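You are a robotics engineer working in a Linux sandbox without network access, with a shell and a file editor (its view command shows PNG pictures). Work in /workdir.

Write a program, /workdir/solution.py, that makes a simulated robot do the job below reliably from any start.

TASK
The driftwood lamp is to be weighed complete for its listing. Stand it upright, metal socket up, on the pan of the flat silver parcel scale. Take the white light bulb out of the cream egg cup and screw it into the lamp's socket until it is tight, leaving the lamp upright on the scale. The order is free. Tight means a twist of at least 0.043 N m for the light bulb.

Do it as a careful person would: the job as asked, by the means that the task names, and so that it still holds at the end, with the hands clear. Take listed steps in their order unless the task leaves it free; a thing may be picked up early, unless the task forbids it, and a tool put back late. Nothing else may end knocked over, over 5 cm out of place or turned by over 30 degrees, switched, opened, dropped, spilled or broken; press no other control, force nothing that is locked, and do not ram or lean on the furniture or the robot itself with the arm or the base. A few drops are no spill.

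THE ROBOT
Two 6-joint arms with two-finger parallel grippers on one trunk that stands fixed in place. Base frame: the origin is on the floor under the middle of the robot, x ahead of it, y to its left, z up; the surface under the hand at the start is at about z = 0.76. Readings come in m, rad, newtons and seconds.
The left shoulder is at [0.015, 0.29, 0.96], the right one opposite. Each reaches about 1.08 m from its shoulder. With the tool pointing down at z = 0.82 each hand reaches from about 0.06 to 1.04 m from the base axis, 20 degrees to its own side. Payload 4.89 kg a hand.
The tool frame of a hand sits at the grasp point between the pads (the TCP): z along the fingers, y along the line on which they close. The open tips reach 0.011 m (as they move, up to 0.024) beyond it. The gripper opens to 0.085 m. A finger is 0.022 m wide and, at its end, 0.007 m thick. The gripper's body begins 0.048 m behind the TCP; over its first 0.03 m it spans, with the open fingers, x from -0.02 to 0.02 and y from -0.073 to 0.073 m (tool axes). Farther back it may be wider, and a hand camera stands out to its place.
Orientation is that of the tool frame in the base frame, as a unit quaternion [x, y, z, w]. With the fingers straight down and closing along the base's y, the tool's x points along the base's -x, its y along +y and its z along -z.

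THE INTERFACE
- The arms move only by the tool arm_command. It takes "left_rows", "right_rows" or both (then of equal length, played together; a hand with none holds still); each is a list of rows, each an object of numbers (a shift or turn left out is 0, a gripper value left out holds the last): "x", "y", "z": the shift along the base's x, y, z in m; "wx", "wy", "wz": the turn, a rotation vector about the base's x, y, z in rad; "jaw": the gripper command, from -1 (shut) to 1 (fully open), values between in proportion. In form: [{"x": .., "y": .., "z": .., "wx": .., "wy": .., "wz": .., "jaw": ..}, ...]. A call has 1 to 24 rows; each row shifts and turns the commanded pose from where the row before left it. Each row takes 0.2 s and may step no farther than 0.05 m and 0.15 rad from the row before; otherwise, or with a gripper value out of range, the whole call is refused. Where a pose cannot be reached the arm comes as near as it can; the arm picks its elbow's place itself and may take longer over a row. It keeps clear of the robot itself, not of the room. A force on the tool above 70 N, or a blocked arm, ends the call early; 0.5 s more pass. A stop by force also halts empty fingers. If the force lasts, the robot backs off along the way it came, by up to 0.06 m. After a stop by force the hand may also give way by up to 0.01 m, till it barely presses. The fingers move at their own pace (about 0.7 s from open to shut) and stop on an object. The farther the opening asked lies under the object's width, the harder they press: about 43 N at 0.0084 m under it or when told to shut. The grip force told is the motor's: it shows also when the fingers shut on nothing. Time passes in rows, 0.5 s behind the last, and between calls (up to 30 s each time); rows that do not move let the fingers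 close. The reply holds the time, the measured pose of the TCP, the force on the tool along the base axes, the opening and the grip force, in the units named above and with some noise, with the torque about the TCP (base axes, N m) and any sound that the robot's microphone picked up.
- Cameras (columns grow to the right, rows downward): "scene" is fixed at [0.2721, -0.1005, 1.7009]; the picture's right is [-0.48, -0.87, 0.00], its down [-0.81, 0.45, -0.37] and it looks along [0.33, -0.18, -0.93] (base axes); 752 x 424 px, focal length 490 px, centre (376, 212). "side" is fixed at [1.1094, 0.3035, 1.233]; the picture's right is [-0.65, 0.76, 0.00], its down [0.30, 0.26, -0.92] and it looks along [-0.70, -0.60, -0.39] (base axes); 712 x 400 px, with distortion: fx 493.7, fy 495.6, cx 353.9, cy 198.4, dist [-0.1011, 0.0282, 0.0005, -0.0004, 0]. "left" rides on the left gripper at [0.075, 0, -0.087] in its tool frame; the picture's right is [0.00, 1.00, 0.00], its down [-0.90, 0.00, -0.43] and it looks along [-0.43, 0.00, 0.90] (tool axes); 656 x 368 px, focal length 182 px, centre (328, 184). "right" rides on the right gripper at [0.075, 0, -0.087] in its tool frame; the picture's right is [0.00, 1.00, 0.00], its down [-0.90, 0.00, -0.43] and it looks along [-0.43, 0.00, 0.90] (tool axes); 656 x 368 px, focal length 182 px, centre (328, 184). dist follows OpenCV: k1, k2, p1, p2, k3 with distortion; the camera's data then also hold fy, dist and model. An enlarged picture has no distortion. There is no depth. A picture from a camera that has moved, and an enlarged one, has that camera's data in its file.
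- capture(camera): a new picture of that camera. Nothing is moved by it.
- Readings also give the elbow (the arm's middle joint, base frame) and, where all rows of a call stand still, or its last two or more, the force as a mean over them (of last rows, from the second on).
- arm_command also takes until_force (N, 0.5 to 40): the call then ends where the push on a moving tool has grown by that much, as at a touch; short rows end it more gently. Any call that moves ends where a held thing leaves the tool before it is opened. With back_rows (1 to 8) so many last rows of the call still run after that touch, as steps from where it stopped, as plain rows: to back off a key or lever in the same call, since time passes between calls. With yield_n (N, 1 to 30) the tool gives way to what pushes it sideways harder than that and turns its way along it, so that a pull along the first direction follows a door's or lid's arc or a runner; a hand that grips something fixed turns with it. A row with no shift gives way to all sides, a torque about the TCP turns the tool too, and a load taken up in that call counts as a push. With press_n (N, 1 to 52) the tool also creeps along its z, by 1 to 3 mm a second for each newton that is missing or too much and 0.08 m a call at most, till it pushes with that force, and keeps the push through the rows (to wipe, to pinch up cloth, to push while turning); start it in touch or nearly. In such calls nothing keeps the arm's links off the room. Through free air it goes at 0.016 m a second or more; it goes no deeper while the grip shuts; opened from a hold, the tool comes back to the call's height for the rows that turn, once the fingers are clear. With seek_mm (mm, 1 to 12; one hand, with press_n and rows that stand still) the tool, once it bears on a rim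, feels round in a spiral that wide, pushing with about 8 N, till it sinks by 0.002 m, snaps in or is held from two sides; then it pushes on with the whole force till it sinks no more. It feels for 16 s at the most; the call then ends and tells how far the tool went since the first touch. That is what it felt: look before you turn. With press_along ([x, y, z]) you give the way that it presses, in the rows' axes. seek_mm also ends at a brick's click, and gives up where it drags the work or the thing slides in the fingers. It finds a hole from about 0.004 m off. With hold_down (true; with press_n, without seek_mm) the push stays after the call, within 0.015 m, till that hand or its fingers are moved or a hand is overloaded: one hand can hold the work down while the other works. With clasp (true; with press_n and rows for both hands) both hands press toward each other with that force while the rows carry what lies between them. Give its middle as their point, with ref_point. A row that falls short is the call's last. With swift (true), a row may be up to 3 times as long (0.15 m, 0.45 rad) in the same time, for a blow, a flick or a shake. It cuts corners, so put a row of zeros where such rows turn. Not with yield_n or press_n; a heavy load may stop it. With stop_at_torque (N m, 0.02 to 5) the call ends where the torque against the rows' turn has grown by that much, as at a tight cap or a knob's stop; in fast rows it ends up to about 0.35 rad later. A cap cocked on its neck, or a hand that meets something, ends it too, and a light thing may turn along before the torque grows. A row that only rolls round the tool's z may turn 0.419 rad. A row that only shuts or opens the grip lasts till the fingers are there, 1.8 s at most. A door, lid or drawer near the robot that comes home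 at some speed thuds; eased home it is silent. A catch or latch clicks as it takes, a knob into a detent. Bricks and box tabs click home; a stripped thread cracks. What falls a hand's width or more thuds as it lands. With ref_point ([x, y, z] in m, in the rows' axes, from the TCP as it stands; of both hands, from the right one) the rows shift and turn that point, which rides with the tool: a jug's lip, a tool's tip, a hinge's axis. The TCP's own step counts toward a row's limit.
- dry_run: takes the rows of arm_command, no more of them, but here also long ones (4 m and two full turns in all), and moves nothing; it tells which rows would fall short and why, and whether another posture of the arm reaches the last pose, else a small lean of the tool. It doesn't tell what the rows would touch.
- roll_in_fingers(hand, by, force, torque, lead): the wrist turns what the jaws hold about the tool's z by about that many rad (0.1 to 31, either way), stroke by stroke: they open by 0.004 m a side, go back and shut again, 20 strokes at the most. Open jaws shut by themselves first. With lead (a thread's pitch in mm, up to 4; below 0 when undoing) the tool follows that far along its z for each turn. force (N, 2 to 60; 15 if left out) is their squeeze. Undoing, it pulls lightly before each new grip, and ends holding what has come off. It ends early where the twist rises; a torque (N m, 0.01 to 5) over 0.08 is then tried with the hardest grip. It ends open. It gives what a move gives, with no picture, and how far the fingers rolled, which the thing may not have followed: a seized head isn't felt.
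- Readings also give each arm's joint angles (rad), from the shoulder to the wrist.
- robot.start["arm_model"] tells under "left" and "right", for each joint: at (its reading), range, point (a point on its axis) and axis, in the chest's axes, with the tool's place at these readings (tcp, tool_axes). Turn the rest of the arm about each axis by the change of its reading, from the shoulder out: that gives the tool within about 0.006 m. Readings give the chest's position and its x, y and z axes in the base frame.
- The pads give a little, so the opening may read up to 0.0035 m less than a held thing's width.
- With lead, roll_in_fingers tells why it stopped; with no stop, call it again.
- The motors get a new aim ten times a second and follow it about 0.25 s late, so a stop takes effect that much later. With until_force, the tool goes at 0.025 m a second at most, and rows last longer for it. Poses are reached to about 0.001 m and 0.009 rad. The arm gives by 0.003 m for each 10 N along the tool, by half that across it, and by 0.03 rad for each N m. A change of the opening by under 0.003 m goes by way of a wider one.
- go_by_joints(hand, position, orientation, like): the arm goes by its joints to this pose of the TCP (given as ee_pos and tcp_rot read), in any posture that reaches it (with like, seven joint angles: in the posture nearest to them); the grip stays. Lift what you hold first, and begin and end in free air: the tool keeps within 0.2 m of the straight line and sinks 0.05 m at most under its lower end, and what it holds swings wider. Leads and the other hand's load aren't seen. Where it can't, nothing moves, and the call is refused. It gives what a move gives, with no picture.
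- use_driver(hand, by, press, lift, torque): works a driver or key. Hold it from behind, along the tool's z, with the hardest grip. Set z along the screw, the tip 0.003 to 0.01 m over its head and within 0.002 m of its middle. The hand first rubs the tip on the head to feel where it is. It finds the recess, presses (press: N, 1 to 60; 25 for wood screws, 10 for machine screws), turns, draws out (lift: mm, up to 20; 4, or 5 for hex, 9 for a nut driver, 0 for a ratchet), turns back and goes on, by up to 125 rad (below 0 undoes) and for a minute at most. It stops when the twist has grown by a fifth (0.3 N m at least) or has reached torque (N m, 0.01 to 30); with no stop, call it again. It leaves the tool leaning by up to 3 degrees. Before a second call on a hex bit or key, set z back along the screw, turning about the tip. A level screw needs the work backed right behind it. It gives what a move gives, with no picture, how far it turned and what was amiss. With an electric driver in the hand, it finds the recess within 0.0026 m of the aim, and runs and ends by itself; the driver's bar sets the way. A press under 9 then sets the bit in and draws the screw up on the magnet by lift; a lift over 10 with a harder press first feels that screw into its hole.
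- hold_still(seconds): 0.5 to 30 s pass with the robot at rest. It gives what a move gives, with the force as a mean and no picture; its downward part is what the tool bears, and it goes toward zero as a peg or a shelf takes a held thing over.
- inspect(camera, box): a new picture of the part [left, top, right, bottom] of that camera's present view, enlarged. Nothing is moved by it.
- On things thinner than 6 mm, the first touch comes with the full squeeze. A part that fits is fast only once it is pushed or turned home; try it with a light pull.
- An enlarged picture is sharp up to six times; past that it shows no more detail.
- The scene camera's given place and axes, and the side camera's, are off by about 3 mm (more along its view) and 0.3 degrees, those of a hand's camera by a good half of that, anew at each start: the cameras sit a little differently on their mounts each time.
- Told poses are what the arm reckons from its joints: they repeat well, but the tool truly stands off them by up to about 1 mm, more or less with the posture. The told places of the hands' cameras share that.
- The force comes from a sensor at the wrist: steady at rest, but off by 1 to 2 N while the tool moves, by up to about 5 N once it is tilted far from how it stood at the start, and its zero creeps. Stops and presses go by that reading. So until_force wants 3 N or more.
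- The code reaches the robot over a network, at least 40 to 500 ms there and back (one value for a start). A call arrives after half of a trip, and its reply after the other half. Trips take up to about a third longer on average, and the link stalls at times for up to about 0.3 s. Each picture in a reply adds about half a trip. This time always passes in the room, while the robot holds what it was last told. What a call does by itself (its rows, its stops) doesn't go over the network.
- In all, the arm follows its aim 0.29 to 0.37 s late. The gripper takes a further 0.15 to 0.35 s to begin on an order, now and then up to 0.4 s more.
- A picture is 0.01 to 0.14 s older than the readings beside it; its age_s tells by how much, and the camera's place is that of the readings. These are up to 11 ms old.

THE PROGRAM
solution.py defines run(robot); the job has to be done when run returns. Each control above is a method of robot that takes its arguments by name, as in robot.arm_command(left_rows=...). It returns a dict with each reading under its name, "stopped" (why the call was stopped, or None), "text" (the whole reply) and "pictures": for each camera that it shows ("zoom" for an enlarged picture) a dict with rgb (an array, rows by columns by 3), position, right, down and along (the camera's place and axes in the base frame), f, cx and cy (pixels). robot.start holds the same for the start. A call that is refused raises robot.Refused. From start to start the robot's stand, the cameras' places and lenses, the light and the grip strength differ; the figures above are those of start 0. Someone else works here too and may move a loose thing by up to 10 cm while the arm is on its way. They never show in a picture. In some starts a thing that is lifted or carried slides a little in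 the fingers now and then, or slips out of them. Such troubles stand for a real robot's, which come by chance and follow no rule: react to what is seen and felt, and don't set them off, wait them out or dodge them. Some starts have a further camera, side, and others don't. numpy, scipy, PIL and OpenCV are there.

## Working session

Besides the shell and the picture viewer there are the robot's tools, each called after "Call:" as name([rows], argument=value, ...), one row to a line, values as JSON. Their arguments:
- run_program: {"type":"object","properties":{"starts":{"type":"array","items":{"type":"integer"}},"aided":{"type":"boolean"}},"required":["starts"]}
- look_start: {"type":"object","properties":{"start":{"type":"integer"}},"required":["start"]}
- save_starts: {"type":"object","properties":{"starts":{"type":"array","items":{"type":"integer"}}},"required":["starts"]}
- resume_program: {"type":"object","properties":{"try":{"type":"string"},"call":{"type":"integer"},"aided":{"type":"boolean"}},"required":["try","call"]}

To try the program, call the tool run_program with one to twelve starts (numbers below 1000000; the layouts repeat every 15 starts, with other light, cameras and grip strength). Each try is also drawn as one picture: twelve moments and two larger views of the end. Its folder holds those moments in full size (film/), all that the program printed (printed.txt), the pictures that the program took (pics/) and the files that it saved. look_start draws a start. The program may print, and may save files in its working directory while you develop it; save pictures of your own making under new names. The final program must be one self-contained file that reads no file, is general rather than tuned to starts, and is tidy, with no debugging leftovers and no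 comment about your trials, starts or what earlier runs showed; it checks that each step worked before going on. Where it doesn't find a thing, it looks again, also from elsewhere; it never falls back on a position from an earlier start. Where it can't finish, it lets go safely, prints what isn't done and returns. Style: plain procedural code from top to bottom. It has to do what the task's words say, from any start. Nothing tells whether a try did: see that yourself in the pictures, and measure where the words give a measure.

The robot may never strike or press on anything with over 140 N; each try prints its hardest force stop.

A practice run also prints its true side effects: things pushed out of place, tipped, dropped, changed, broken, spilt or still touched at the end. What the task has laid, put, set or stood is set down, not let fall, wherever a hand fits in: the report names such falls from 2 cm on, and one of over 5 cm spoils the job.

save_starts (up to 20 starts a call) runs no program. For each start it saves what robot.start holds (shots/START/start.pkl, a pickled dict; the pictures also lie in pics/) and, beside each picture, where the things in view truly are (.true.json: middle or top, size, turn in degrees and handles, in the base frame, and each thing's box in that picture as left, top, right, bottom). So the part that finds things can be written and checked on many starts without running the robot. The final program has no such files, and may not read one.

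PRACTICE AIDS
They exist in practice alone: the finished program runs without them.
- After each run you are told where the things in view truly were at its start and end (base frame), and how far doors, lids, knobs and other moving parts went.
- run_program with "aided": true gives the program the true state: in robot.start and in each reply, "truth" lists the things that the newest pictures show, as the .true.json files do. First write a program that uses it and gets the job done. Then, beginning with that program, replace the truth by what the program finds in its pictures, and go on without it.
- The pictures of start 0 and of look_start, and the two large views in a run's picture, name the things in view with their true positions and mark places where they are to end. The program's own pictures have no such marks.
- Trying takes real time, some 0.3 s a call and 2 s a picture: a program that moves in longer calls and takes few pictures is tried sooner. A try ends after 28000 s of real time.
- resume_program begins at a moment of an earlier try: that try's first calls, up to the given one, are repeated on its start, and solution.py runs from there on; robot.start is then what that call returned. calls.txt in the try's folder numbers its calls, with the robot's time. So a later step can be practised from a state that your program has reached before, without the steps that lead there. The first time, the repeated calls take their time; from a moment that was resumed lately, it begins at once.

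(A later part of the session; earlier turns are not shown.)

```bash
cd /workdir && ls && cat mk.sh && wc -l p1_vision.py p2_motion.py p3_trace.py && cat p1_vision.py
```

```text
__pycache__
dev_lib.py
ds.py
e1.py
e2.py
e3.py
e4.py
e5.py
ed.py
mk.sh
mont.py
my
o4.txt
p1_vision.py
p2_motion.py
p3_trace.py
pics
rs.py
runs
shots
solution.py
start0
summ.py
t1.py
t2.py
t3.py
t4.py
t5.py
t6.py
tile.py
#!/bin/sh
cd /workdir; if [ "$1" = final ]; then cat p1_vision.py p2_motion.py > solution.py; else cat p1_vision.py p2_motion.py p3_trace.py $1 > solution.py; fi; python3 -m py_compile solution.py
  370 p1_vision.py
  487 p2_motion.py
   34 p3_trace.py
  891 total
"""Stand the driftwood lamp on the parcel scale and screw the light bulb into it.

The right hand does the work; the left one only makes room. Things are found by fitting
their shapes to the pictures. Lengths are in metres, angles in radians, axes are the base's.
"""
import cv2
import numpy as np
from scipy.ndimage import map_coordinates
from scipy.optimize import least_squares
from scipy.spatial.transform import Rotation

UP = np.array([0.0, 0.0, 1.0])
TABLE_Z = 0.76
SHOULDER = np.array([0.015, -0.29])
REACH = 1.02

LAMP_HEIGHT = 0.129
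LOG_HALF_WIDTH = 0.043      # half the distance between the log's two sawn faces
LOG_MIDDLE = np.array([-0.009, 0.0, -0.095])    # from the socket's mouth, in the lamp's axes
SOCKET_RADIUS = 0.0175
RIM_RADIUS = 0.0159         # of the yellow liner in the socket's mouth
RIM_INNER_RADIUS = 0.0149

SCALE_HALF = np.array([0.11, 0.085])
SCALE_BUTTON = np.array([-0.087, -0.058, 0.0])  # from its middle, in its own axes
SCALE_DISPLAY = np.array([-0.086, 0.0, 0.0])
PAN_Z = TABLE_Z + 0.018
PAN_OFFSET = 0.018          # from the scale's middle, away from its display

GLOBE_RADIUS = 0.03
GLOBE_TO_TIP = 0.0765
GLOBE_IN_CUP_Z = TABLE_Z + 0.083
GLOBE_ENTERED = 0.0635      # height of the globe's centre over the mouth, with the threads just meeting
GLOBE_SEATED = 0.0545       # and with the bulb screwed home
BULB_SQUEEZE = 24.0         # N
TIGHT_TWIST = 0.07          # N m; what is asked for, plus room for the sensor's noise

FINGERS_DOWN = np.diag([-1.0, 1.0, -1.0])
NO_TILT = np.zeros(3)
TRAVEL_Z = 1.02
LEFT_HAND_ASIDE = np.array([0.42, 0.4, 1.08])
LOOKOUTS = np.array([[0.45, -0.25, 1.12], [0.72, -0.3, 1.12], [0.65, -0.05, 1.12], [0.55, -0.42, 1.12]])
WIDE_OPEN = 0.085


# ---------------------------------------------------------------- geometry and pictures

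def unit(v):
    return v / np.linalg.norm(v, axis=-1, keepdims=True)


def turn(rotation_vector):
    return Rotation.from_rotvec(rotation_vector).as_matrix()


def heading(angle):
    return np.array([np.cos(angle), np.sin(angle), 0.0])


def azimuth(v, near=0.0):
    """The direction of v about the vertical, within half a turn of near."""
    return near + (np.arctan2(v[1], v[0]) - near + np.pi) % (2 * np.pi) - np.pi


def circle(radius, count):
    return radius * np.array([heading(a) for a in np.linspace(0, 2 * np.pi, count, endpoint=False)])


def grid(middle, radius, step, z):
    """Points at height z, within radius of middle and within the arm's reach."""
    line = np.arange(-radius, radius + step / 2, step)
    offsets = np.stack(np.meshgrid(line, line), -1).reshape(-1, 2)
    points = middle[:2] + offsets[np.linalg.norm(offsets, axis=1) <= radius]
    points = points[(np.linalg.norm(points - SHOULDER, axis=1) < REACH) & (points[:, 0] > 0.3)]
    return np.column_stack([points, np.full(len(points), z)])


def project(pic, points):
    """Column and row of points in a picture."""
    d = points - pic["position"]
    flat = np.stack([d @ pic["right"], d @ pic["down"]], -1)
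    flat = flat / np.maximum(d @ pic["along"], 0.01)[..., None]
    if "dist" in pic:
        r2 = np.minimum((flat ** 2).sum(-1, keepdims=True), 1.5)
        flat = flat * (1 + pic["dist"][0] * r2 + pic["dist"][1] * r2 ** 2)
    return flat * [pic["f"], pic.get("fy", pic["f"])] + [pic["cx"] - 0.5, pic["cy"] - 0.5]


def pixels_per_metre(pic, point):
    return pic["f"] / max((point - pic["position"]) @ pic["along"], 0.05)


def sample(image, pixels, outside=0.0):
    return map_coordinates(image, [pixels[..., 1], pixels[..., 0]], order=1, cval=outside)


def ramp(values, zero, one):
    return np.clip((values - zero) / (one - zero), 0, 1)


def with_colours(pic):
    """The picture with maps (0 to 1) of the colours that tell the things from the brown table."""
    smooth = cv2.GaussianBlur(np.asarray(pic["rgb"], np.float32) / 255, (0, 0), 0.8)
    hue, saturation, value = cv2.split(cv2.cvtColor(smooth, cv2.COLOR_RGB2HSV))
    brown = hue[(saturation > 0.5) & (value > 0.1) & (hue < 32)]
    if brown.size > 0.1 * hue.size:
        hue = hue - np.clip(np.percentile(brown, 30) - 22, -4, 4)       # the camera's colour cast
    not_blue = ramp(smooth[..., 2] - smooth[..., 0], 0.18, 0.1)
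    return dict(
        pic, smooth=smooth, value=value, lit=ramp(value, 0.08, 0.2),
        wood=ramp(hue, 27, 32) * ramp(hue, 66, 60) * ramp(saturation, 0.22, 0.32) * ramp(saturation, 0.82, 0.7),
        yellow=ramp(hue, 40, 47) * ramp(hue, 80, 68) * ramp(saturation, 0.2, 0.35) * ramp(value, 0.15, 0.3),
        grey=ramp(saturation, 0.5, 0.34) * ramp(value, 0.14, 0.26) * not_blue,
        white=ramp(saturation, 0.44, 0.3) * ramp(value, 0.3, 0.5) * not_blue)


def snap(pic, image, outline, guess, reaches):
    """Fit the parameters of outline(parameters), a closed curve in space, to the image's edges.

    In a one-channel image an edge is a fall from inside to outside, in a colour image any change.
    Gives the parameters and the share of the curve that lies on an edge.
    """
    params = np.array(guess, float)
    for reach in reaches:
        pixels = project(pic, outline(params))
        normals = unit(np.roll(pixels, -1, 0) - np.roll(pixels, 1, 0) + 1e-9)[:, ::-1] * [1, -1]
        normals *= np.sign(((pixels - pixels.mean(0)) * normals).sum())
        steps = np.arange(-reach, reach + 0.01, 0.25)
        spokes = pixels[:, None] + steps[:, None] * normals[:, None]
        falls = [sample(c, spokes - normals[:, None], np.nan) - sample(c, spokes + normals[:, None], np.nan)
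                 for c in cv2.split(image)]
        strength = np.nan_to_num(falls[0] if len(falls) == 1 else np.linalg.norm(falls, axis=0))
        strength = cv2.GaussianBlur(strength, (9, 1), 2)
        best = np.argmax(strength * (1 - 0.3 * (steps / max(reach, 8)) ** 2), axis=1)
        clear = (strength.max(1) > 0.025) & (best > 0) & (best < len(steps) - 1)
        if clear.sum() < 0.2 * len(clear):
            return params, 0.0
        edges = pixels + steps[best, None] * normals
        fit = least_squares(lambda p: ((project(pic, outline(p)) - edges) * normals).sum(1)[clear],
                            params, loss="cauchy", f_scale=max(0.5, reach / 8), x_scale="jac", max_nfev=60)
        params = fit.x
    return params, (abs(fit.fun) < 1.2).sum() / len(clear)


def climb(score, guess, steps, rounds):
    """Raise score(parameters) by steps that are halved round by round."""
    params, best = np.array(guess, float), score(guess)
    for size in 0.5 ** np.arange(rounds):
        for _ in range(12):
            before = best
            for step in np.vstack([np.diag(steps), -np.diag(steps)]) * size:
                value = score(params + step)
                if value > best:
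                    params, best = params + step, value
            if best == before:
                break
    return best, params


def peaks(points, scores, count, apart, least):
    """The best-scoring points that lie apart from each other."""
    found, scores = [], scores.copy()
    while len(found) < count and len(scores) and scores.max() > least:
        found.append(points[np.argmax(scores)])
        scores[np.linalg.norm(points - found[-1], axis=1) < apart] = least
    return found


# ---------------------------------------------------------------- the lamp in a picture
# Its axes: x toward the end where the cord leaves, y along the switch, z out of the socket.

def lamp_shape():
    """Points round the log (a slanted oval tube) and round the socket, from the log's middle."""
    ring = circle(1, 20)
    oval = (np.sign(ring) * abs(ring) ** 0.85)[:, [0, 2, 1]] * [0.062, 0, 0.035]
    face = np.array([0.021, LOG_HALF_WIDTH, 0])
    mouth = SOCKET_RADIUS * ring - LOG_MIDDLE
    return np.vstack([oval + face, oval - face]), np.vstack([mouth, mouth - 0.05 * UP])


LOG_POINTS, SOCKET_POINTS = lamp_shape()


def lamp_axes(yaw, side):
    """side is 0 for the upright lamp, and 1 or -1 for the lamp on one of its sawn faces."""
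    return turn(yaw * UP) @ turn([side * np.pi / 2, 0, 0])


def lamp_match(pic, middle, axes):
    """How well the lamp would explain the picture: a score, and the shares of log and socket seen."""
    parts = [project(pic, middle + points @ axes.T) for points in (LOG_POINTS, SOCKET_POINTS)]
    size = pic["value"].shape[::-1]
    low = np.clip(np.vstack(parts).min(0), 0, size).astype(int)
    high = np.clip(np.vstack(parts).max(0) + 2, 0, size).astype(int)
    if min(high - low) < 4:
        return -1.0, 0.0, 0.0
    window = np.s_[low[1]:high[1], low[0]:high[0]]
    labels = np.zeros((high - low)[::-1], np.uint8)
    for k in (0, 1) if (pic["position"] - middle) @ axes[:, 2] > 0.035 else (1, 0):
        cv2.fillConvexPoly(labels, cv2.convexHull(((parts[k] - low) * 16).astype(np.int32)), k + 1, shift=4)
    lit, wood = pic["lit"][window], pic["wood"][window]
    metal = pic["grey"][window] * (1 - wood)
    area = [lit[labels == k].sum() + 1 for k in (1, 2)]
    share = [(lit * wood)[labels == 1].sum() / area[0], (lit * metal)[labels == 2].sum() / area[1]]
    decimetre = 0.1 * pixels_per_metre(pic, middle)
    return (area[0] * (2 * share[0] - 1) + area[1] * (2 * share[1] - 0.7)) / decimetre ** 2, *share


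def lamp_fits(pic, near, radius):
    """The lamp, upright and on either face, fitted to each wooden patch: the likely fits, best first."""
    places = grid(near, radius, 0.01, TABLE_Z + LOG_HALF_WIDTH)
    wood = pic["wood"] * pic["lit"]
    disc = np.vstack([circle(0.02, 6), circle(0.04, 14)])
    flanks = np.array([[x, 0, -z] for x in (-0.03, 0.03) for z in (0.005, 0.015, 0.025)]) - LOG_MIDDLE
    fits = []
    for place in peaks(places, sample(wood, project(pic, places[:, None] + disc)).mean(1), 4, 0.09, 0.35):
        for side in (0, 1, -1):
            z = TABLE_Z + (LOG_HALF_WIDTH if side else LAMP_HEIGHT + LOG_MIDDLE[2])

            def score(p):
                return lamp_match(pic, np.array([p[0], p[1], z]), lamp_axes(p[2], side))[0]

            for half in (0, np.pi):
                guess = max(([*place[:2], half + yaw] for yaw in np.arange(0, np.pi, 0.3)), key=score)
                x, y, yaw = climb(score, guess, [0.008, 0.008, 0.16], 4)[1]
                middle, axes = np.array([x, y, z]), lamp_axes(yaw, side)
                match, log, socket = lamp_match(pic, middle, axes)
                around = cv2.convexHull(project(pic, middle + 1.3 * LOG_POINTS @ axes.T).astype(np.float32))[:, 0]
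                beyond = sample(wood, around).mean()
                beside = sample(pic["grey"], project(pic, middle + flanks @ axes.T)).mean() * abs(side)
                if log > 0.6 and socket - beside > 0.2 and beyond < 0.25:
                    fits.append({"mouth": middle - axes @ LOG_MIDDLE, "axes": axes, "upright": side == 0,
                                 "score": match - 2 * beyond - 0.3 * beside})
    return sorted(fits, key=lambda fit: -fit["score"])


def lamp_in(pic, near, radius):
    """The lamp as its mouth, its axes and whether it is upright, or None."""
    return next(iter(lamp_fits(pic, near, radius)), None)


def rim_match(pic, places):
    """How much a level yellow ring, hollow and of the rim's size, shows round each place (up to 1)."""
    on, within = (sample(pic["yellow"], project(pic, places[..., None, :] + circle(k * RIM_RADIUS, 24))).mean(-1)
                  for k in (1, 0.7))
    return on - within


def rim_in(pic, near, radius):
    """The mouth and the axis of the upright socket, from the yellow liner round it, or None."""
    places = np.vstack([grid(near, radius, 0.001, near[2] + dz) for dz in (-0.018, -0.009, 0, 0.009, 0.018)])
    if not len(places):
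        return None
    mouth = places[np.argmax(rim_match(pic, places))]
    ring, inner_edge = circle(RIM_RADIUS, 72), circle(RIM_INNER_RADIUS, 72)
    for reaches in ((6, 4), (3, 3)):
        colour = [np.median(sample(c, project(pic, mouth + ring))) for c in cv2.split(pic["smooth"])]
        unlike = ramp(np.linalg.norm(pic["smooth"] - colour, axis=2) / max(*colour, 0.1), 0.06, 0.35)
        mouth = snap(pic, unlike, lambda p: p + inner_edge, mouth, reaches)[0]
    leaning, support = snap(pic, unlike, lambda p: p[:3] + inner_edge @ turn([p[3], p[4], 0]).T,
                            [*mouth, 0, 0], (4, 3))
    if support < 0.75 or rim_match(pic, mouth) < 0.35 or abs(mouth[2] - near[2]) > 0.04:
        return None
    return {"mouth": mouth, "axis": turn([*leaning[3:], 0]) @ UP}


def lamp_close_in(pic, near, radius):
    """As lamp_in, from close by: the lamp is upright where its rim shows, which also tells its ends apart."""
    fits = lamp_fits(pic, near, radius)
    upright = [fit for fit in fits if fit["upright"]]
    rim = rim_in(pic, upright[0]["mouth"] + 0.009 * UP, 0.04) if upright else None
    if rim is None:
        return fits[0] if fits and not fits[0]["upright"] else None
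    mouth = rim["mouth"]

    def score(p):
        axes = lamp_axes(p[0], 0)
        return lamp_match(pic, mouth + axes @ LOG_MIDDLE, axes)[0]

    ends = [climb(score, [azimuth(end * upright[0]["axes"][:, 0])], [0.08], 3) for end in (1, -1)]
    return {"mouth": mouth, "axes": lamp_axes(max(ends, key=lambda fit: fit[0])[1][0], 0), "upright": True}


# ---------------------------------------------------------------- the scale in a picture
# Its axes: x away from the display, z up.

def scale_border(margin, count):
    """Points round the scale's top, margin outside its edge, in its own axes."""
    ring = circle(1, count)
    return ring / (abs(ring) ** 12).sum(1, keepdims=True) ** (1 / 12) * [*(SCALE_HALF + margin), 0]


def scale_in(pic, near, radius):
    """The scale as the middle of its pan and its yaw, or None."""
    red, green, blue = cv2.split(pic["smooth"])
    places = grid(near, radius, 0.01, PAN_Z)
    inner = np.vstack([circle(0.04, 6), circle(0.07, 12)])
    places = places[sample(pic["grey"], project(pic, places[:, None] + inner)).mean(1) > 0.45]
    if not len(places):
        return None
    fits = []
    for yaw in np.arange(0, np.pi, np.pi / 24):
        inside, outside = (project(pic, places[:, None] + scale_border(margin, 36) @ turn(yaw * UP).T)
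                           for margin in (-0.012, 0.01))
        step = ramp(sample(blue, inside) - sample(blue, outside, 1.0), 0.04, 0.15)
        scores = (sample(pic["grey"], inside) * step).mean(1)
        fits.append((scores.max(), *places[np.argmax(scores), :2], yaw))
    border = scale_border(0, 96)
    reach = max(6, 0.018 * pixels_per_metre(pic, np.array([*max(fits)[1:3], PAN_Z])))
    (x, y, yaw), support = snap(pic, blue, lambda p: [p[0], p[1], PAN_Z] + border @ turn(p[2] * UP).T,
                                max(fits)[1:], (reach, reach, 4))
    middle = np.array([x, y, PAN_Z])
    ends = []
    for end in (yaw, yaw + np.pi):
        button, around, display = (project(pic, middle + points @ turn(end * UP).T) for points in (
            SCALE_BUTTON + circle(0.006, 12), SCALE_BUTTON + circle(0.016, 12), SCALE_DISPLAY + circle(0.009, 12)))
        dark = 1 - sample(green, button).mean() / (sample(green, around).mean() + 0.01)
        ends.append((dark * sample(pic["grey"], around).mean() + 4 * sample(green - red, display).mean(), end))
    if max(fits)[0] < 0.6 or support < 0.3 or max(ends)[0] - min(ends)[0] < 0.15:
        return None
    return {"pan": middle + PAN_OFFSET * heading(max(ends)[1]), "yaw": max(ends)[1]}


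# ---------------------------------------------------------------- the bulb in a picture

def globe_outline(pic, centres, radius, count):
    """The outline that a ball shows to the camera, for one centre or for many."""
    sight = centres - pic["position"]
    across = unit(np.cross(sight, pic["down"]))[..., None, :]
    other = np.cross(unit(sight)[..., None, :], across)
    widen = 1 / np.sqrt(np.maximum(1 - radius ** 2 / (sight ** 2).sum(-1), 0.1))[..., None, None]
    ring = circle(radius, count)
    return centres[..., None, :] + widen * (ring[:, :1] * across + ring[:, 1:2] * other)


def fit_globe(pic, guess, doubt):
    """The centre of the bulb's globe, within about doubt of guess, or None. Its size gives its distance."""
    reach = max(4, doubt * pixels_per_metre(pic, guess))
    centre, support = snap(pic, pic["smooth"], lambda p: globe_outline(pic, p, GLOBE_RADIUS, 90), guess,
                           (reach, max(4, reach / 2), 4, 3))
    return centre if support > 0.55 else None


def globe_in(pic, near, radius, heights=(GLOBE_IN_CUP_Z, TABLE_Z + GLOBE_RADIUS)):
    """The centre of a white ball of the globe's size at about one of these heights, or None."""
    places = np.vstack([grid(near, radius, 0.004, z) for z in heights])
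    places = places[sample(pic["white"], project(pic, places)) > 0.5]
    if not len(places):
        return None
    core, inside, outside = (
        sample(pic["white"], project(pic, globe_outline(pic, places, k * GLOBE_RADIUS, 20)), 0.5).mean(1)
        for k in (0.45, 0.85, 1.2))
    for guess in peaks(places, np.minimum(core, inside) - outside, 3, 0.05, 0.4):
        centre = fit_globe(pic, guess, 0.006)
        slack = 0.008 + 0.06 * np.linalg.norm(guess - pic["position"])
        if centre is not None and min(abs(centre[2] - z) for z in heights) < slack:
            return centre
    return None


def bulb_axis_in(pic, centre):
    """The axis of a roughly upright bulb, from the dark pip on top of its globe, or None."""
    line = np.arange(-0.5, 0.5, 0.005)
    axes = unit(np.stack([*np.meshgrid(line, line), np.ones((len(line), len(line)))], -1))
    points = centre + GLOBE_RADIUS * axes
    shade = sample(pic["value"], project(pic, points)) * ((unit(pic["position"] - points) * axes).sum(-1) > 0.15)
    darkest_around = cv2.erode(shade, cv2.circle(np.zeros((29, 29), np.uint8), (14, 14), 14, 1))
    pits = cv2.GaussianBlur(np.maximum(darkest_around - shade, 0), (0, 0), 2) / (np.percentile(shade, 75) + 0.01)
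    best = np.unravel_index(np.argmax(pits), pits.shape)
    return axes[best] if pits[best] > 0.1 else None
```

```bash
cd /workdir && cat p2_motion.py
```

```text
# ---------------------------------------------------------------- moving the hand
# A hand's orientation is its roll about the vertical, then its tilt (a level rotation vector).

latest = {}     # the newest readings, and what has been learnt about the hand and its camera


def keep(reply):
    """Keep the readings of a reply. Gives why its call was stopped, or None."""
    latest.update(reply)
    return reply["stopped"]


def tool(hand="right"):
    return np.array(latest[hand + "_ee_pos"]), Rotation.from_quat(latest[hand + "_tcp_rot"]).as_matrix()


def pointing(roll, tilt=NO_TILT):
    return turn(tilt) @ turn(roll * UP) @ FINGERS_DOWN


def tilt_to(direction):
    """The tilt that takes the vertical to this direction."""
    axis = np.cross(UP, direction)
    return axis * np.arctan2(np.linalg.norm(axis), direction[2]) / max(np.linalg.norm(axis), 1e-9)


def roll_and_tilt(axes, hand="right"):
    joints = latest[hand + "_joint angles"]
    tilt = tilt_to(-axes[:, 2])
    return azimuth(turn(-tilt) @ -axes[:, 0], joints[0] - joints[6]), tilt


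def row(shift=(0, 0, 0), rotation=(0, 0, 0)):
    values = [*shift, *rotation, 2 * latest["opening"] / WIDE_OPEN - 1]
    return dict(zip(("x", "y", "z", "wx", "wy", "wz", "jaw"), map(float, values)))


def follow(robot, poses, hand="right", **options):
    """Go through these poses, one a row. Gives why the arm stopped early, or None."""
    for first in range(0, len(poses), 24):
        part = [tool(hand), *poses[first:first + 24]]
        rows = [row(b[0] - a[0], Rotation.from_matrix(b[1] @ a[1].T).as_rotvec()) for a, b in zip(part, part[1:])]
        stopped = keep(robot.arm_command(**{hand + "_rows": rows}, **options))
        if stopped:
            return stopped
    return None


def go(robot, position, roll, tilt=NO_TILT, step=0.04, hand="right", **options):
    """Go straight to a pose. Gives why the arm stopped early, or None."""
    here, axes = tool(hand)
    start, end = np.hstack([here, *roll_and_tilt(axes, hand)]), np.hstack([position, roll, tilt])
    change = end - start
    count = int(max(np.linalg.norm(change[:3]) / step, (abs(change[3]) + np.linalg.norm(change[4:])) / 0.135)) + 1
    poses = [(p[:3], pointing(p[3], p[4:])) for p in np.linspace(start, end, count + 1)[1:]]
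    return follow(robot, poses, hand, **options)


def shift(robot, by, step=0.04, **options):
    here, axes = tool()
    return go(robot, here + by, *roll_and_tilt(axes), step, **options)


def travel(robot, position, roll, tilt=NO_TILT):
    """Take the empty hand to a pose; over any distance it keeps above the things on the table."""
    here = tool()[0]
    stopped = None
    if np.linalg.norm((position - here)[:2]) > 0.07:
        if here[2] < TRAVEL_Z - 0.01:
            stopped = shift(robot, (TRAVEL_Z - here[2]) * UP)
        if position[2] < TRAVEL_Z - 0.01:
            stopped = stopped or go(robot, [*position[:2], TRAVEL_Z], roll, tilt)
    if stopped or go(robot, position, roll, tilt):
        raise RuntimeError("the arm was stopped on its way")


def set_fingers(robot, opening):
    latest["opening"] = opening
    keep(robot.arm_command(right_rows=[row()]))


def holds(radius):
    return abs(latest["right_width"] - 2 * radius) < 0.004 and latest["right_finger_force"] > 5


def lower_to_touch(robot, free, most, force=4):
    """Go down briskly through the free height, then slowly till there is a touch. Gives whether there was."""
    if free > 0.004 and shift(robot, -free * UP, 0.005, until_force=force + 1):
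        return True
    return shift(robot, -most * UP, 0.002, until_force=force) is not None


def working_roll(point):
    """A roll from which the wrist has half a clockwise turn to spare over this point."""
    return azimuth(point[:2] - SHOULDER) + 0.4


# ---------------------------------------------------------------- looking

def corrected(pic):
    return dict(pic, position=pic["position"] + tool()[1] @ latest["camera error"])


def picture(robot, camera):
    pic = robot.capture(camera=camera)["pictures"][camera]
    return with_colours(corrected(pic) if camera == "right" else pic)


def hand_camera(robot):
    """The right hand's camera in the tool's own axes."""
    pic = robot.capture(camera="right")["pictures"]["right"]
    here, axes = tool()
    return dict(pic, position=(pic["position"] - here) @ axes, **{k: pic[k] @ axes for k in ("right", "down", "along")})


def close_picture(robot, point, radius):
    """The hand camera's enlarged picture of what lies within radius of a point."""
    here, axes = tool()
    camera, local = latest["camera"], (point - here) @ axes
    size = np.array(camera["rgb"].shape[1::-1])
    half = np.clip(radius * pixels_per_metre(camera, local), 20, size[1] / 2)
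    middle = np.clip(project(camera, local), half, size - half)
    box = [int(edge) for edge in (*(middle - half), *(middle + half))]
    return with_colours(corrected(robot.inspect(camera="right", box=box)["pictures"]["zoom"]))


def search(robot, name, spot_in, confirm, last_seen=None):
    """Look for a thing where it was last seen, then with both cameras from one lookout after another."""
    found = None if last_seen is None else confirm(last_seen)
    if found is not None:
        return found
    for lookout in LOOKOUTS:
        travel(robot, lookout, 0.0)
        for camera in ("scene", "right"):
            guess = spot_in(picture(robot, camera), SHOULDER, REACH)
            found = None if guess is None else confirm(guess)
            if found is not None:
                return found
    raise RuntimeError(f"the {name} was not found")


# ---------------------------------------------------------------- the lamp onto the scale

def scale_again(robot, scale):
    """The scale as it is now, if it shows near where it was."""
    return (scale_in(picture(robot, "right"), scale["pan"], 0.16)
            or scale_in(picture(robot, "scene"), scale["pan"], 0.16))


def hover_over_scale(robot, scale):
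    travel(robot, scale["pan"] + [0.03, 0.12, 0.28], 0.0)
    return scale_in(picture(robot, "right"), scale["pan"], 0.16)


def lamp_swing(lamp, scale):
    """The turn that sets the lamp across the pan with its cord trailing, so that it can't stand on it."""
    cord_end = lamp["axes"][:, 0]
    across = heading(scale["yaw"] + np.pi / 2 + 0.15)
    across *= 1 if across @ (lamp["mouth"] + 0.15 * cord_end - scale["pan"]) > 0 else -1
    return azimuth(across, azimuth(cord_end)) - azimuth(cord_end)


def lamp_grip(lamp, scale):
    """The pose in which the hand takes the socket. The fingers close along the log, clear of the switch."""
    socket = lamp["axes"][:, 2]
    position = lamp["mouth"] - 0.018 * socket
    if not lamp["upright"]:
        return position, azimuth(socket, azimuth(position[:2] - SHOULDER)), 0.5 * np.cross(UP, socket)
    best = -lamp_swing(lamp, scale) / 2
    rolls = [azimuth(side * lamp["axes"][:, 1], best) for side in (1, -1)]
    return position, min(rolls, key=lambda roll: abs(roll - best)), NO_TILT


def hover_over_lamp(robot, lamp, scale):
    """Come before the grip and look, till the lamp is seen where it was last. Gives it, or None."""
    for distance in (0.19, 0.09, 0.09, 0.09, 0.09, 0.09):
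        position, roll, tilt = lamp_grip(lamp, scale)
        travel(robot, position + distance * turn(tilt) @ UP, roll, tilt)
        middle = lamp["mouth"] - LAMP_HEIGHT / 2 * lamp["axes"][:, 2]
        seen = lamp_close_in(close_picture(robot, middle, 0.1), middle, 0.15)
        if (seen and distance < 0.1 and np.linalg.norm(seen["mouth"] - lamp["mouth"]) < 0.007
                and abs(lamp_grip(seen, scale)[1] - roll) < 0.15):
            return seen
        lamp = seen or lamp_in(picture(robot, "right"), middle, 0.2)
        if lamp is None:
            break
    return None


def take_socket(robot, lamp, scale):
    """Grip the lamp by its socket. Gives whether that worked; if not, the hand is drawn back."""
    position, roll, tilt = lamp_grip(lamp, scale)
    back = turn(tilt) @ UP
    set_fingers(robot, 0.066)
    if not go(robot, position, roll, tilt, 0.005, until_force=6):
        set_fingers(robot, 0.0)
        keep(robot.hold_still(seconds=0.5))
        if holds(SOCKET_RADIUS):
            latest["strength"] = latest["right_finger_force"]
            return True
        set_fingers(robot, 0.066)
    shift(robot, 0.09 * back)
    return False


def release_lamp(robot, height):
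    """Set the lamp down from this height, if it is still held, and lift the hand off it."""
    if holds(SOCKET_RADIUS) and not lower_to_touch(robot, height - 0.008, 0.045):
        raise RuntimeError("the lamp met nothing to stand on")
    set_fingers(robot, 0.066)
    shift(robot, 0.08 * UP, 0.02)


def stand_lamp_up(robot, lamp):
    """Roll the held lamp over its lower edge, just clear of the table. Gives where it should now be."""
    socket, mouth = lamp["axes"][:, 2], lamp["mouth"]
    hinge, pivot = np.cross(socket, UP), mouth - 0.085 * socket
    here, axes = tool()
    poses = [(here + 0.003 * UP, axes)]
    for angle in np.linspace(0, np.pi / 2 - 0.03, 20):
        moved = pivot + turn(angle * hinge) @ (mouth - pivot)
        moved[2] = TABLE_Z + 0.007 + LAMP_HEIGHT * np.sin(angle) + LOG_HALF_WIDTH * np.cos(angle)
        poses.append((moved + turn(angle * hinge) @ (here - mouth), turn(angle * hinge) @ axes))
    follow(robot, poses)
    release_lamp(robot, 0.007)
    return {"mouth": moved, "axes": turn(np.pi / 2 * hinge) @ lamp["axes"], "upright": True}


def lamp_sag(robot, in_hand):
    """How far the socket has slid down between the fingers."""
    here, axes = tool()
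    mouth = here + axes @ in_hand
    slides = np.array([[0, y, z] for y in np.arange(-0.003, 0.0031, 0.001) for z in np.arange(-0.005, 0.03, 0.0005)])
    return slides[np.argmax(rim_match(close_picture(robot, mouth, 0.04), mouth + slides @ axes.T)), 2]


def carry_lamp(robot, lamp, scale):
    """Carry the held, upright lamp low over the table and onto the pan. Gives where it should now be."""
    here, axes = tool()
    in_hand = (lamp["mouth"] - here) @ axes
    roll = roll_and_tilt(axes)[0]
    swing = lamp_swing(lamp, scale)
    halt = scale["pan"] + 0.21 * turn((swing - 0.3) * UP) @ lamp["axes"][:, 0]
    height = 0.018
    stopped = (shift(robot, height * UP, 0.006)
               or go(robot, [*halt[:2], here[2] + height], roll + swing - 0.5, step=0.02))
    scale = None if stopped or not holds(SOCKET_RADIUS) else scale_again(robot, scale)
    if scale and lamp_sag(robot, in_hand) < 0.009:
        swing = lamp_swing(lamp, scale)
        place = scale["pan"] - LOG_MIDDLE[0] * turn(swing * UP) @ lamp["axes"][:, 0]
        place[2] = PAN_Z + height + LAMP_HEIGHT - 0.018
        if not shift(robot, (place[2] - tool()[0][2]) * UP, 0.01):
            go(robot, place, roll + swing, step=0.02)
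    here, swung = tool()
    release_lamp(robot, height)
    return {"mouth": here + swung @ in_hand - height * UP, "axes": swung @ axes.T @ lamp["axes"], "upright": True}


def measure_socket(robot, mouth):
    """The socket's rim from two opposite sides, or None. What the two differ by is the camera's error."""
    rims = []
    for roll in working_roll(mouth) - np.array([np.pi, 0]):
        travel(robot, mouth + 0.05 * UP, roll)
        rims.append(rim_in(close_picture(robot, mouth, 0.035), mouth, 0.015))
    if None in rims or np.linalg.norm(rims[0]["mouth"] - rims[1]["mouth"]) > 0.014:
        return None
    rim = {key: (rims[0][key] + rims[1][key]) / 2 for key in ("mouth", "axis")}
    latest["camera error"] += (rim["mouth"] - rims[1]["mouth"]) @ tool()[1]
    return rim


def put_lamp_on_scale(robot, lamp=None):
    """Work on till the lamp is seen upright in the middle of the pan. Gives the lamp."""
    scale = search(robot, "scale", scale_in, lambda guess: hover_over_scale(robot, guess))
    for _ in range(10):
        lamp = search(robot, "lamp", lamp_in, lambda guess: hover_over_lamp(robot, guess, scale), lamp)
        foot = lamp["mouth"] + lamp["axes"] @ LOG_MIDDLE
        if np.linalg.norm((foot - scale["pan"])[:2]) < 0.3:
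            seen = scale_again(robot, scale)
            scale = seen or search(robot, "scale", scale_in, lambda guess: hover_over_scale(robot, guess))
            if seen is None:
                continue
        if lamp["upright"] and np.linalg.norm((foot - scale["pan"])[:2]) < 0.02:
            rim = measure_socket(robot, lamp["mouth"])
            if rim is None:
                continue
            too_low = PAN_Z + LAMP_HEIGHT - rim["mouth"][2]
            if np.linalg.norm(rim["axis"][:2]) < 0.035 and abs(too_low) < 0.008:
                latest["camera error"] += too_low * UP @ tool()[1]
                return dict(lamp, mouth=rim["mouth"] + too_low * UP)
            position, roll, _ = lamp_grip(lamp, scale)
            travel(robot, position + 0.07 * UP, roll)
        if take_socket(robot, lamp, scale):
            lamp = carry_lamp(robot, lamp, scale) if lamp["upright"] else stand_lamp_up(robot, lamp)
    raise RuntimeError("the lamp could not be stood on the pan")


# ---------------------------------------------------------------- the bulb into the lamp

def hover_over_bulb(robot, globe):
    """Come over the bulb and look, till it is seen where it was last. Gives its globe's centre, or None."""
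    for distance in (0.15, 0.08, 0.08, 0.08, 0.08, 0.08):
        travel(robot, globe + distance * UP, 0.0)
        seen = globe_in(close_picture(robot, globe, 0.065), globe, 0.04)
        if seen is not None and distance < 0.1 and np.linalg.norm(seen - globe) < 0.006:
            return seen
        globe = globe_in(picture(robot, "right"), globe, 0.16) if seen is None else seen
        if globe is None:
            break
    return None


def grip_globe(robot, centre, roll):
    """Take the globe from above, firmly but with care for the glass. Gives whether it is held."""
    if go(robot, centre, roll, step=0.005, until_force=6):
        return False
    set_fingers(robot, 2 * GLOBE_RADIUS - 0.0015 - 0.0105 * min(BULB_SQUEEZE / latest["strength"], 1.2))
    keep(robot.hold_still(seconds=0.5))
    return holds(GLOBE_RADIUS)


def bulb_in_hand(robot):
    """The bulb between the fingers as its globe's centre and its axis (None if that doesn't show), or None."""
    here, axes = tool()
    pic = close_picture(robot, here, 0.05)
    for across in (0, 0.007, -0.007):
        for along in (0, 0.01, -0.01, 0.02):
            centre = fit_globe(pic, here + axes @ [across, 0, along], 0.006)
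            if centre is not None:
                return {"centre": centre, "axis": bulb_axis_in(pic, centre)}
    return None


def fetch_bulb(robot, globe, mouth):
    """Lift the bulb and bring it beside the socket, where the camera sees both. Gives whether that worked."""
    roll = working_roll(mouth)
    halt = mouth + 0.2 * unit((globe - mouth) * [1, 1, 0])
    halt[2] = globe[2] + 0.06
    if not grip_globe(robot, globe, 0.0):
        return False
    stopped = (shift(robot, 0.06 * UP, 0.008) or go(robot, halt, roll, step=0.025)
               or go(robot, beside_socket(mouth), roll, step=0.02))
    return not stopped and holds(GLOBE_RADIUS)


def beside_socket(mouth):
    return mouth + 0.07 * heading(working_roll(mouth)) + (GLOBE_TO_TIP + 0.03) * UP


def aim_bulb(robot, target, heights):
    """Bring the held bulb upright over target, at one height after another, measuring it anew each time."""
    for height in heights:
        bulb = bulb_in_hand(robot) if holds(GLOBE_RADIUS) else None
        if bulb is None:
            return False
        here, axes = tool()
        level = np.eye(3) if bulb["axis"] is None else turn(-tilt_to(bulb["axis"]))
        if go(robot, target + height * UP + level @ (here - bulb["centre"]), *roll_and_tilt(level @ axes), 0.015):
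            return False
    return True


def twist(robot, angle, rows, centre, press, **options):
    """Turn the held bulb clockwise about the upright line through centre, and keep it pressed down."""
    return keep(robot.arm_command(
        right_rows=[row(rotation=-angle / rows * UP)] * rows, press_n=press, hold_down=True,
        ref_point=((centre - tool()[0]) * [1, 1, 0]).tolist(), **options))


def start_bulb(robot, mouth):
    """Set the held bulb into the socket and begin to turn it. Gives the socket's mouth, or None."""
    for offset in np.vstack([np.zeros((2, 3)), circle(0.0012, 4)]):
        go(robot, beside_socket(mouth), working_roll(mouth), step=0.02)
        rim = (rim_in(close_picture(robot, mouth, 0.04), mouth, 0.015)
               or rim_in(close_picture(robot, mouth, 0.07), mouth, 0.03))
        if rim is None:
            break
        mouth = rim["mouth"]
        if not aim_bulb(robot, mouth + offset + GLOBE_TO_TIP * UP, (0.025, 0.008, 0.004)):
            break
        if lower_to_touch(robot, 0, 0.03, 3):
            leaning = np.linalg.norm(roll_and_tilt(tool()[1])[1]) > 0.06    # the wrist would swing wide
            twist(robot, 0, 3, mouth, 5)
            twist(robot, 0.3 if leaning else np.pi, 24, mouth, 5, stop_at_torque=0.08)
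            bulb = bulb_in_hand(robot)
            centre = tool()[0] if bulb is None else bulb["centre"]
            if abs(centre[2] - mouth[2] - GLOBE_ENTERED) < 0.004:
                return mouth
        shift(robot, 0.035 * UP, 0.005)
    return None


def mean_twist(robot, count):
    readings = []
    for _ in range(count):
        keep(robot.hold_still(seconds=0.5))
        readings.append(latest["right_torque"][2])
    return np.mean(readings)


def tighten(robot, centre, zero):
    """Turn on in small steps. Gives whether the twist, measured at rest, came to that of a tight bulb."""
    for _ in range(20):
        twist(robot, 0.06, 2, centre, 10)
        if latest["right_torque"][2] - zero > 0.04 and mean_twist(robot, 4) - zero > TIGHT_TWIST:
            return True
    return False


def screw_bulb(robot, mouth):
    """Turn the bulb in, half a turn with each new grip, till it is tight. Gives whether it stayed in."""
    roll = working_roll(mouth)
    resisted, before, trim = False, None, np.zeros(3)
    for _ in range(16):
        set_fingers(robot, 0.078)
        go(robot, tool()[0], roll)
        bulb = bulb_in_hand(robot)
        if bulb is None:
            return False
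        if before is not None:      # half a turn about the wrong line moves the lamp by twice the error
            trim = np.clip(trim - (bulb["centre"] - before) * [0.5, 0.5, 0], -0.0015, 0.0015)
        before, centre = bulb["centre"], bulb["centre"] + trim
        zero = mean_twist(robot, 6) if resisted else 0.0
        if not grip_globe(robot, centre, roll):
            return False
        twist(robot, 0, 3, centre, 7)
        if not resisted:
            resisted = twist(robot, np.pi, 24, centre, 7, stop_at_torque=0.06) is not None
        elif not tighten(robot, centre, zero):
            resisted = False
        elif centre[2] - mouth[2] > GLOBE_SEATED + 0.003:
            raise RuntimeError("the bulb jammed before it was seated")
        else:
            return True
    raise RuntimeError("the bulb did not come tight")


def put_bulb_in_lamp(robot, lamp):
    """Work on till the bulb is tight in the lamp. Gives where its globe then is."""
    for _ in range(4):
        set_fingers(robot, WIDE_OPEN)
        globe = search(robot, "bulb", globe_in, lambda guess: hover_over_bulb(robot, guess))
        mouth = start_bulb(robot, lamp["mouth"]) if fetch_bulb(robot, globe, lamp["mouth"]) else None
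        if mouth is not None and screw_bulb(robot, mouth):
            return np.array([*tool()[0][:2], mouth[2] + GLOBE_SEATED])
        if holds(GLOBE_RADIUS):
            go(robot, [*globe[:2], max(tool()[0][2], globe[2] + 0.08)], 0.0, step=0.025)
            aim_bulb(robot, globe, (0.05, 0.03))
        let_go(robot)
        lamp = put_lamp_on_scale(robot, lamp)
    raise RuntimeError("the bulb could not be set into the socket")


def check_result(robot, seated):
    """Take the hand away and see that the bulb stands straight and screwed home in the lamp."""
    set_fingers(robot, WIDE_OPEN)
    shift(robot, 0.09 * UP, 0.02)
    centre = globe_in(close_picture(robot, seated, 0.065), seated, 0.03, [seated[2]])
    travel(robot, LOOKOUTS[0], 0.0)
    if centre is None or abs(centre[2] - seated[2]) > 0.004:
        raise RuntimeError("the bulb is not seen seated in the lamp at the end")


def let_go(robot):
    """Set down whatever is held, open the fingers and lift the hand clear."""
    if latest["right_width"] > 0.01 and latest["right_finger_force"] > 5 and latest["right_ft_force"][2] < 3:
        shift(robot, (TABLE_Z + 0.02 - tool()[0][2]) * UP, 0.004, until_force=4)
    set_fingers(robot, WIDE_OPEN)
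    shift(robot, 0.1 * UP, 0.02)


def run(robot):
    latest.update({"opening": WIDE_OPEN, "strength": 43.0, "camera error": np.zeros(3)})
    keep(robot.start)
    undone = "the lamp is not standing on the scale, and the bulb is not in it"
    try:
        latest["camera"] = hand_camera(robot)
        go(robot, LEFT_HAND_ASIDE, 0.0, hand="left")
        lamp = put_lamp_on_scale(robot)
        undone = "the bulb is not tight in the lamp"
        check_result(robot, put_bulb_in_lamp(robot, lamp))
        print("Done: the lamp stands on the scale with its bulb screwed tight.")
    except (RuntimeError, robot.Refused) as trouble:
        print(f"Not done: {undone} ({trouble}).")
        let_go(robot)
```

```bash
cd /workdir && cat p3_trace.py rs.py; ls runs; ls runs | tail -20; python3 rs.py 010
```

```text
# ---- development trace
import functools as _ft
np.set_printoptions(precision=4, suppress=True, linewidth=250)
_log = open('log.txt', 'w'); _depth = [0]
def _fmt(v):
        if 'rgb' in v: return 'pic'
        return '{' + ' '.join(f"{k}={_fmt(x)}" if k != 'axes' else f"yaw={np.degrees(azimuth(x[:,0])):.0f}" for k, x in v.items()) + '}'
    if isinstance(v, str): return v[:90]
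    if isinstance(v, (float, np.floating)): return f'{v:.4f}'
    return str(v)
def _wrap(name):
    f = globals()[name]
    def g(*a, **k):
        _depth[0] += 1
        try: r = f(*a, **k)
        finally: _depth[0] -= 1
        L = latest
        s = f"{L['time_s']:6.1f}{' '*_depth[0]} {name} -> {_fmt(r)}"
        if name in _pose: s += f" @{L['right_ee_pos']} w{L['right_width']} {L['right_finger_force']} F{L['right_ft_force']} T{L['right_torque']}"
        print(s, file=_log, flush=True)
        return r
    globals()[name] = g
_pose = 'take_socket lower_to_touch grip_globe twist fetch_bulb bulb_in_hand let_go'.split()
for _n in _pose + 'lamp_in lamp_close_in scale_in globe_in lamp_sag measure_socket hover_over_bulb start_bulb mean_twist tighten stand_lamp_up carry_lamp'.split():
    if _n in globals(): _wrap(_n)
_keep = keep
def keep(reply):
    x = [l for l in reply['text'].split('\n') if 'sound' in l.lower() or 'heard' in l.lower()]
    if x or (reply['stopped'] and 'as was asked' not in reply['stopped'] and 'amount asked' not in reply['stopped']):
        print('  !!', reply.get('time_s'), reply.get('right_ee_pos'), reply.get('right_width'), reply['stopped'], x, file=_log, flush=True)
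    return _keep(reply)
import sys,re,glob
for d in sorted(glob.glob(f'runs/{sys.argv[1]}_start*'),key=lambda s:int(s.split('start')[-1])):
    L=open(d+'/log.txt').read().split('\n')
    c=lambda k:sum(k in l for l in L)
    z=[re.search(r'centre=\[([^\]]*)\]',l).group(1).split()[2] for l in L if 'bulb_in_hand -> {' in l]
    st=[re.search(r' w\S+ (\S+)',l).group(1) for l in L if 'take_socket' in l][:1]
    print(d[9:],'grip',*st,'takes',c('take_socket'),'fetch',c('fetch_bulb'),'touch',c('lower_to'),'sag',*[l.split()[-1] for l in L if 'lamp_sag' in l],'z',*[x[2:] for x in z[3:]],'tw',*[l.split()[-1][:-1] for l in L if 'mean_twist' in l],'None:',*[l.split()[1] for l in L if '-> None' in l and 'twist' not in l and 'let_go' not in l],'nopip',c('axis=None'))
    for l in L:
        if '!!' in l: print(l[:260])
002_start0
003_start0
004_start0
005_start0
006_start0
007_start1
007_start2
007_start3
007_start4
007_start5
007_start6
007_start7
007_start8
008_start1
008_start4
008_start8
009_start1
009_start20
009_start21
009_start22
009_start23
009_start24
009_start25
009_start8
010_start26
010_start27
010_start28
010_start29
010_start30
010_start31
010_start32
010_start33
010_start34
010_start35
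010_start36
010_start37
009_start1
009_start20
009_start21
009_start22
009_start23
009_start24
009_start25
009_start8
010_start26
010_start27
010_start28
010_start29
010_start30
010_start31
010_start32
010_start33
010_start34
010_start35
010_start36
010_start37
start26 grip 31.7 takes 2 fetch 1 touch 3 sag 0.0005 z 9678 9679 9661 9641 9626 9609 tw 0.015 0.055 0.067 0.062 0.060 0.090 None: scale_in nopip 0
start27 grip 21.6 takes 2 fetch 1 touch 3 sag 0.0020 z 9682 968 9662 9646 9627 9609 tw -0.016 0.060 None: nopip 0
start28 grip 21.7 takes 2 fetch 1 touch 3 sag 0.0030 z 9685 9686 9668 965 9633 9614 961 tw -0.010 0.027 0.135 None: nopip 0
start29 grip 39.7 takes 2 fetch 1 touch 3 sag 0.0020 z 9681 968 9661 9643 9626 9608 tw -0.016 0.035 0.050 0.077 None: nopip 0
start30 grip 38.3 takes 2 fetch 1 touch 3 sag 0.0015 z 9678 9679 9663 9645 9626 961 tw 0.001 0.047 0.010 0.050 0.057 0.130 None: scale_in nopip 0
start31 grip 25.3 takes 2 fetch 1 touch 3 sag 0.0015 z 968 968 9662 9645 9625 9607 tw 0.003 0.035 0.050 0.092 None: nopip 0
start32 grip 22.2 takes 2 fetch 1 touch 3 sag -0.0005 z 9676 9676 9657 9638 962 9605 tw 0.015 0.050 0.050 0.065 0.072 0.127 None: scale_in scale_in nopip 0
start33 grip 31.7 takes 2 fetch 1 touch 3 sag 0.0010 z 9697 9698 9679 9662 9644 9628 tw -0.010 0.040 0.055 0.057 0.055 0.115 None: nopip 0
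start34 grip 31.5 takes 2 fetch 1 touch 3 sag 0.0035 z 9681 968 9662 9644 9627 9609 tw 0.001 0.042 0.082 None: nopip 0
start35 grip 29.0 takes 2 fetch 1 touch 3 sag -0.0000 z 9681 9678 9662 9645 9626 9609 tw 0.001 0.055 0.065 0.060 0.077 None: scale_in nopip 0
start36 grip 42.5 takes 2 fetch 1 touch 3 sag 0.0015 z 968 9679 9662 9643 9626 9611 tw -0.006 0.037 0.055 0.055 0.122 None: nopip 0
start37 grip 35.5 takes 2 fetch 1 touch 3 sag 0.0005 z 9684 9681 9664 9647 9629 9613 tw 0.006 -0.000 0.045 0.017 0.027 0.125 None: scale_in lamp_close_in nopip 2
```

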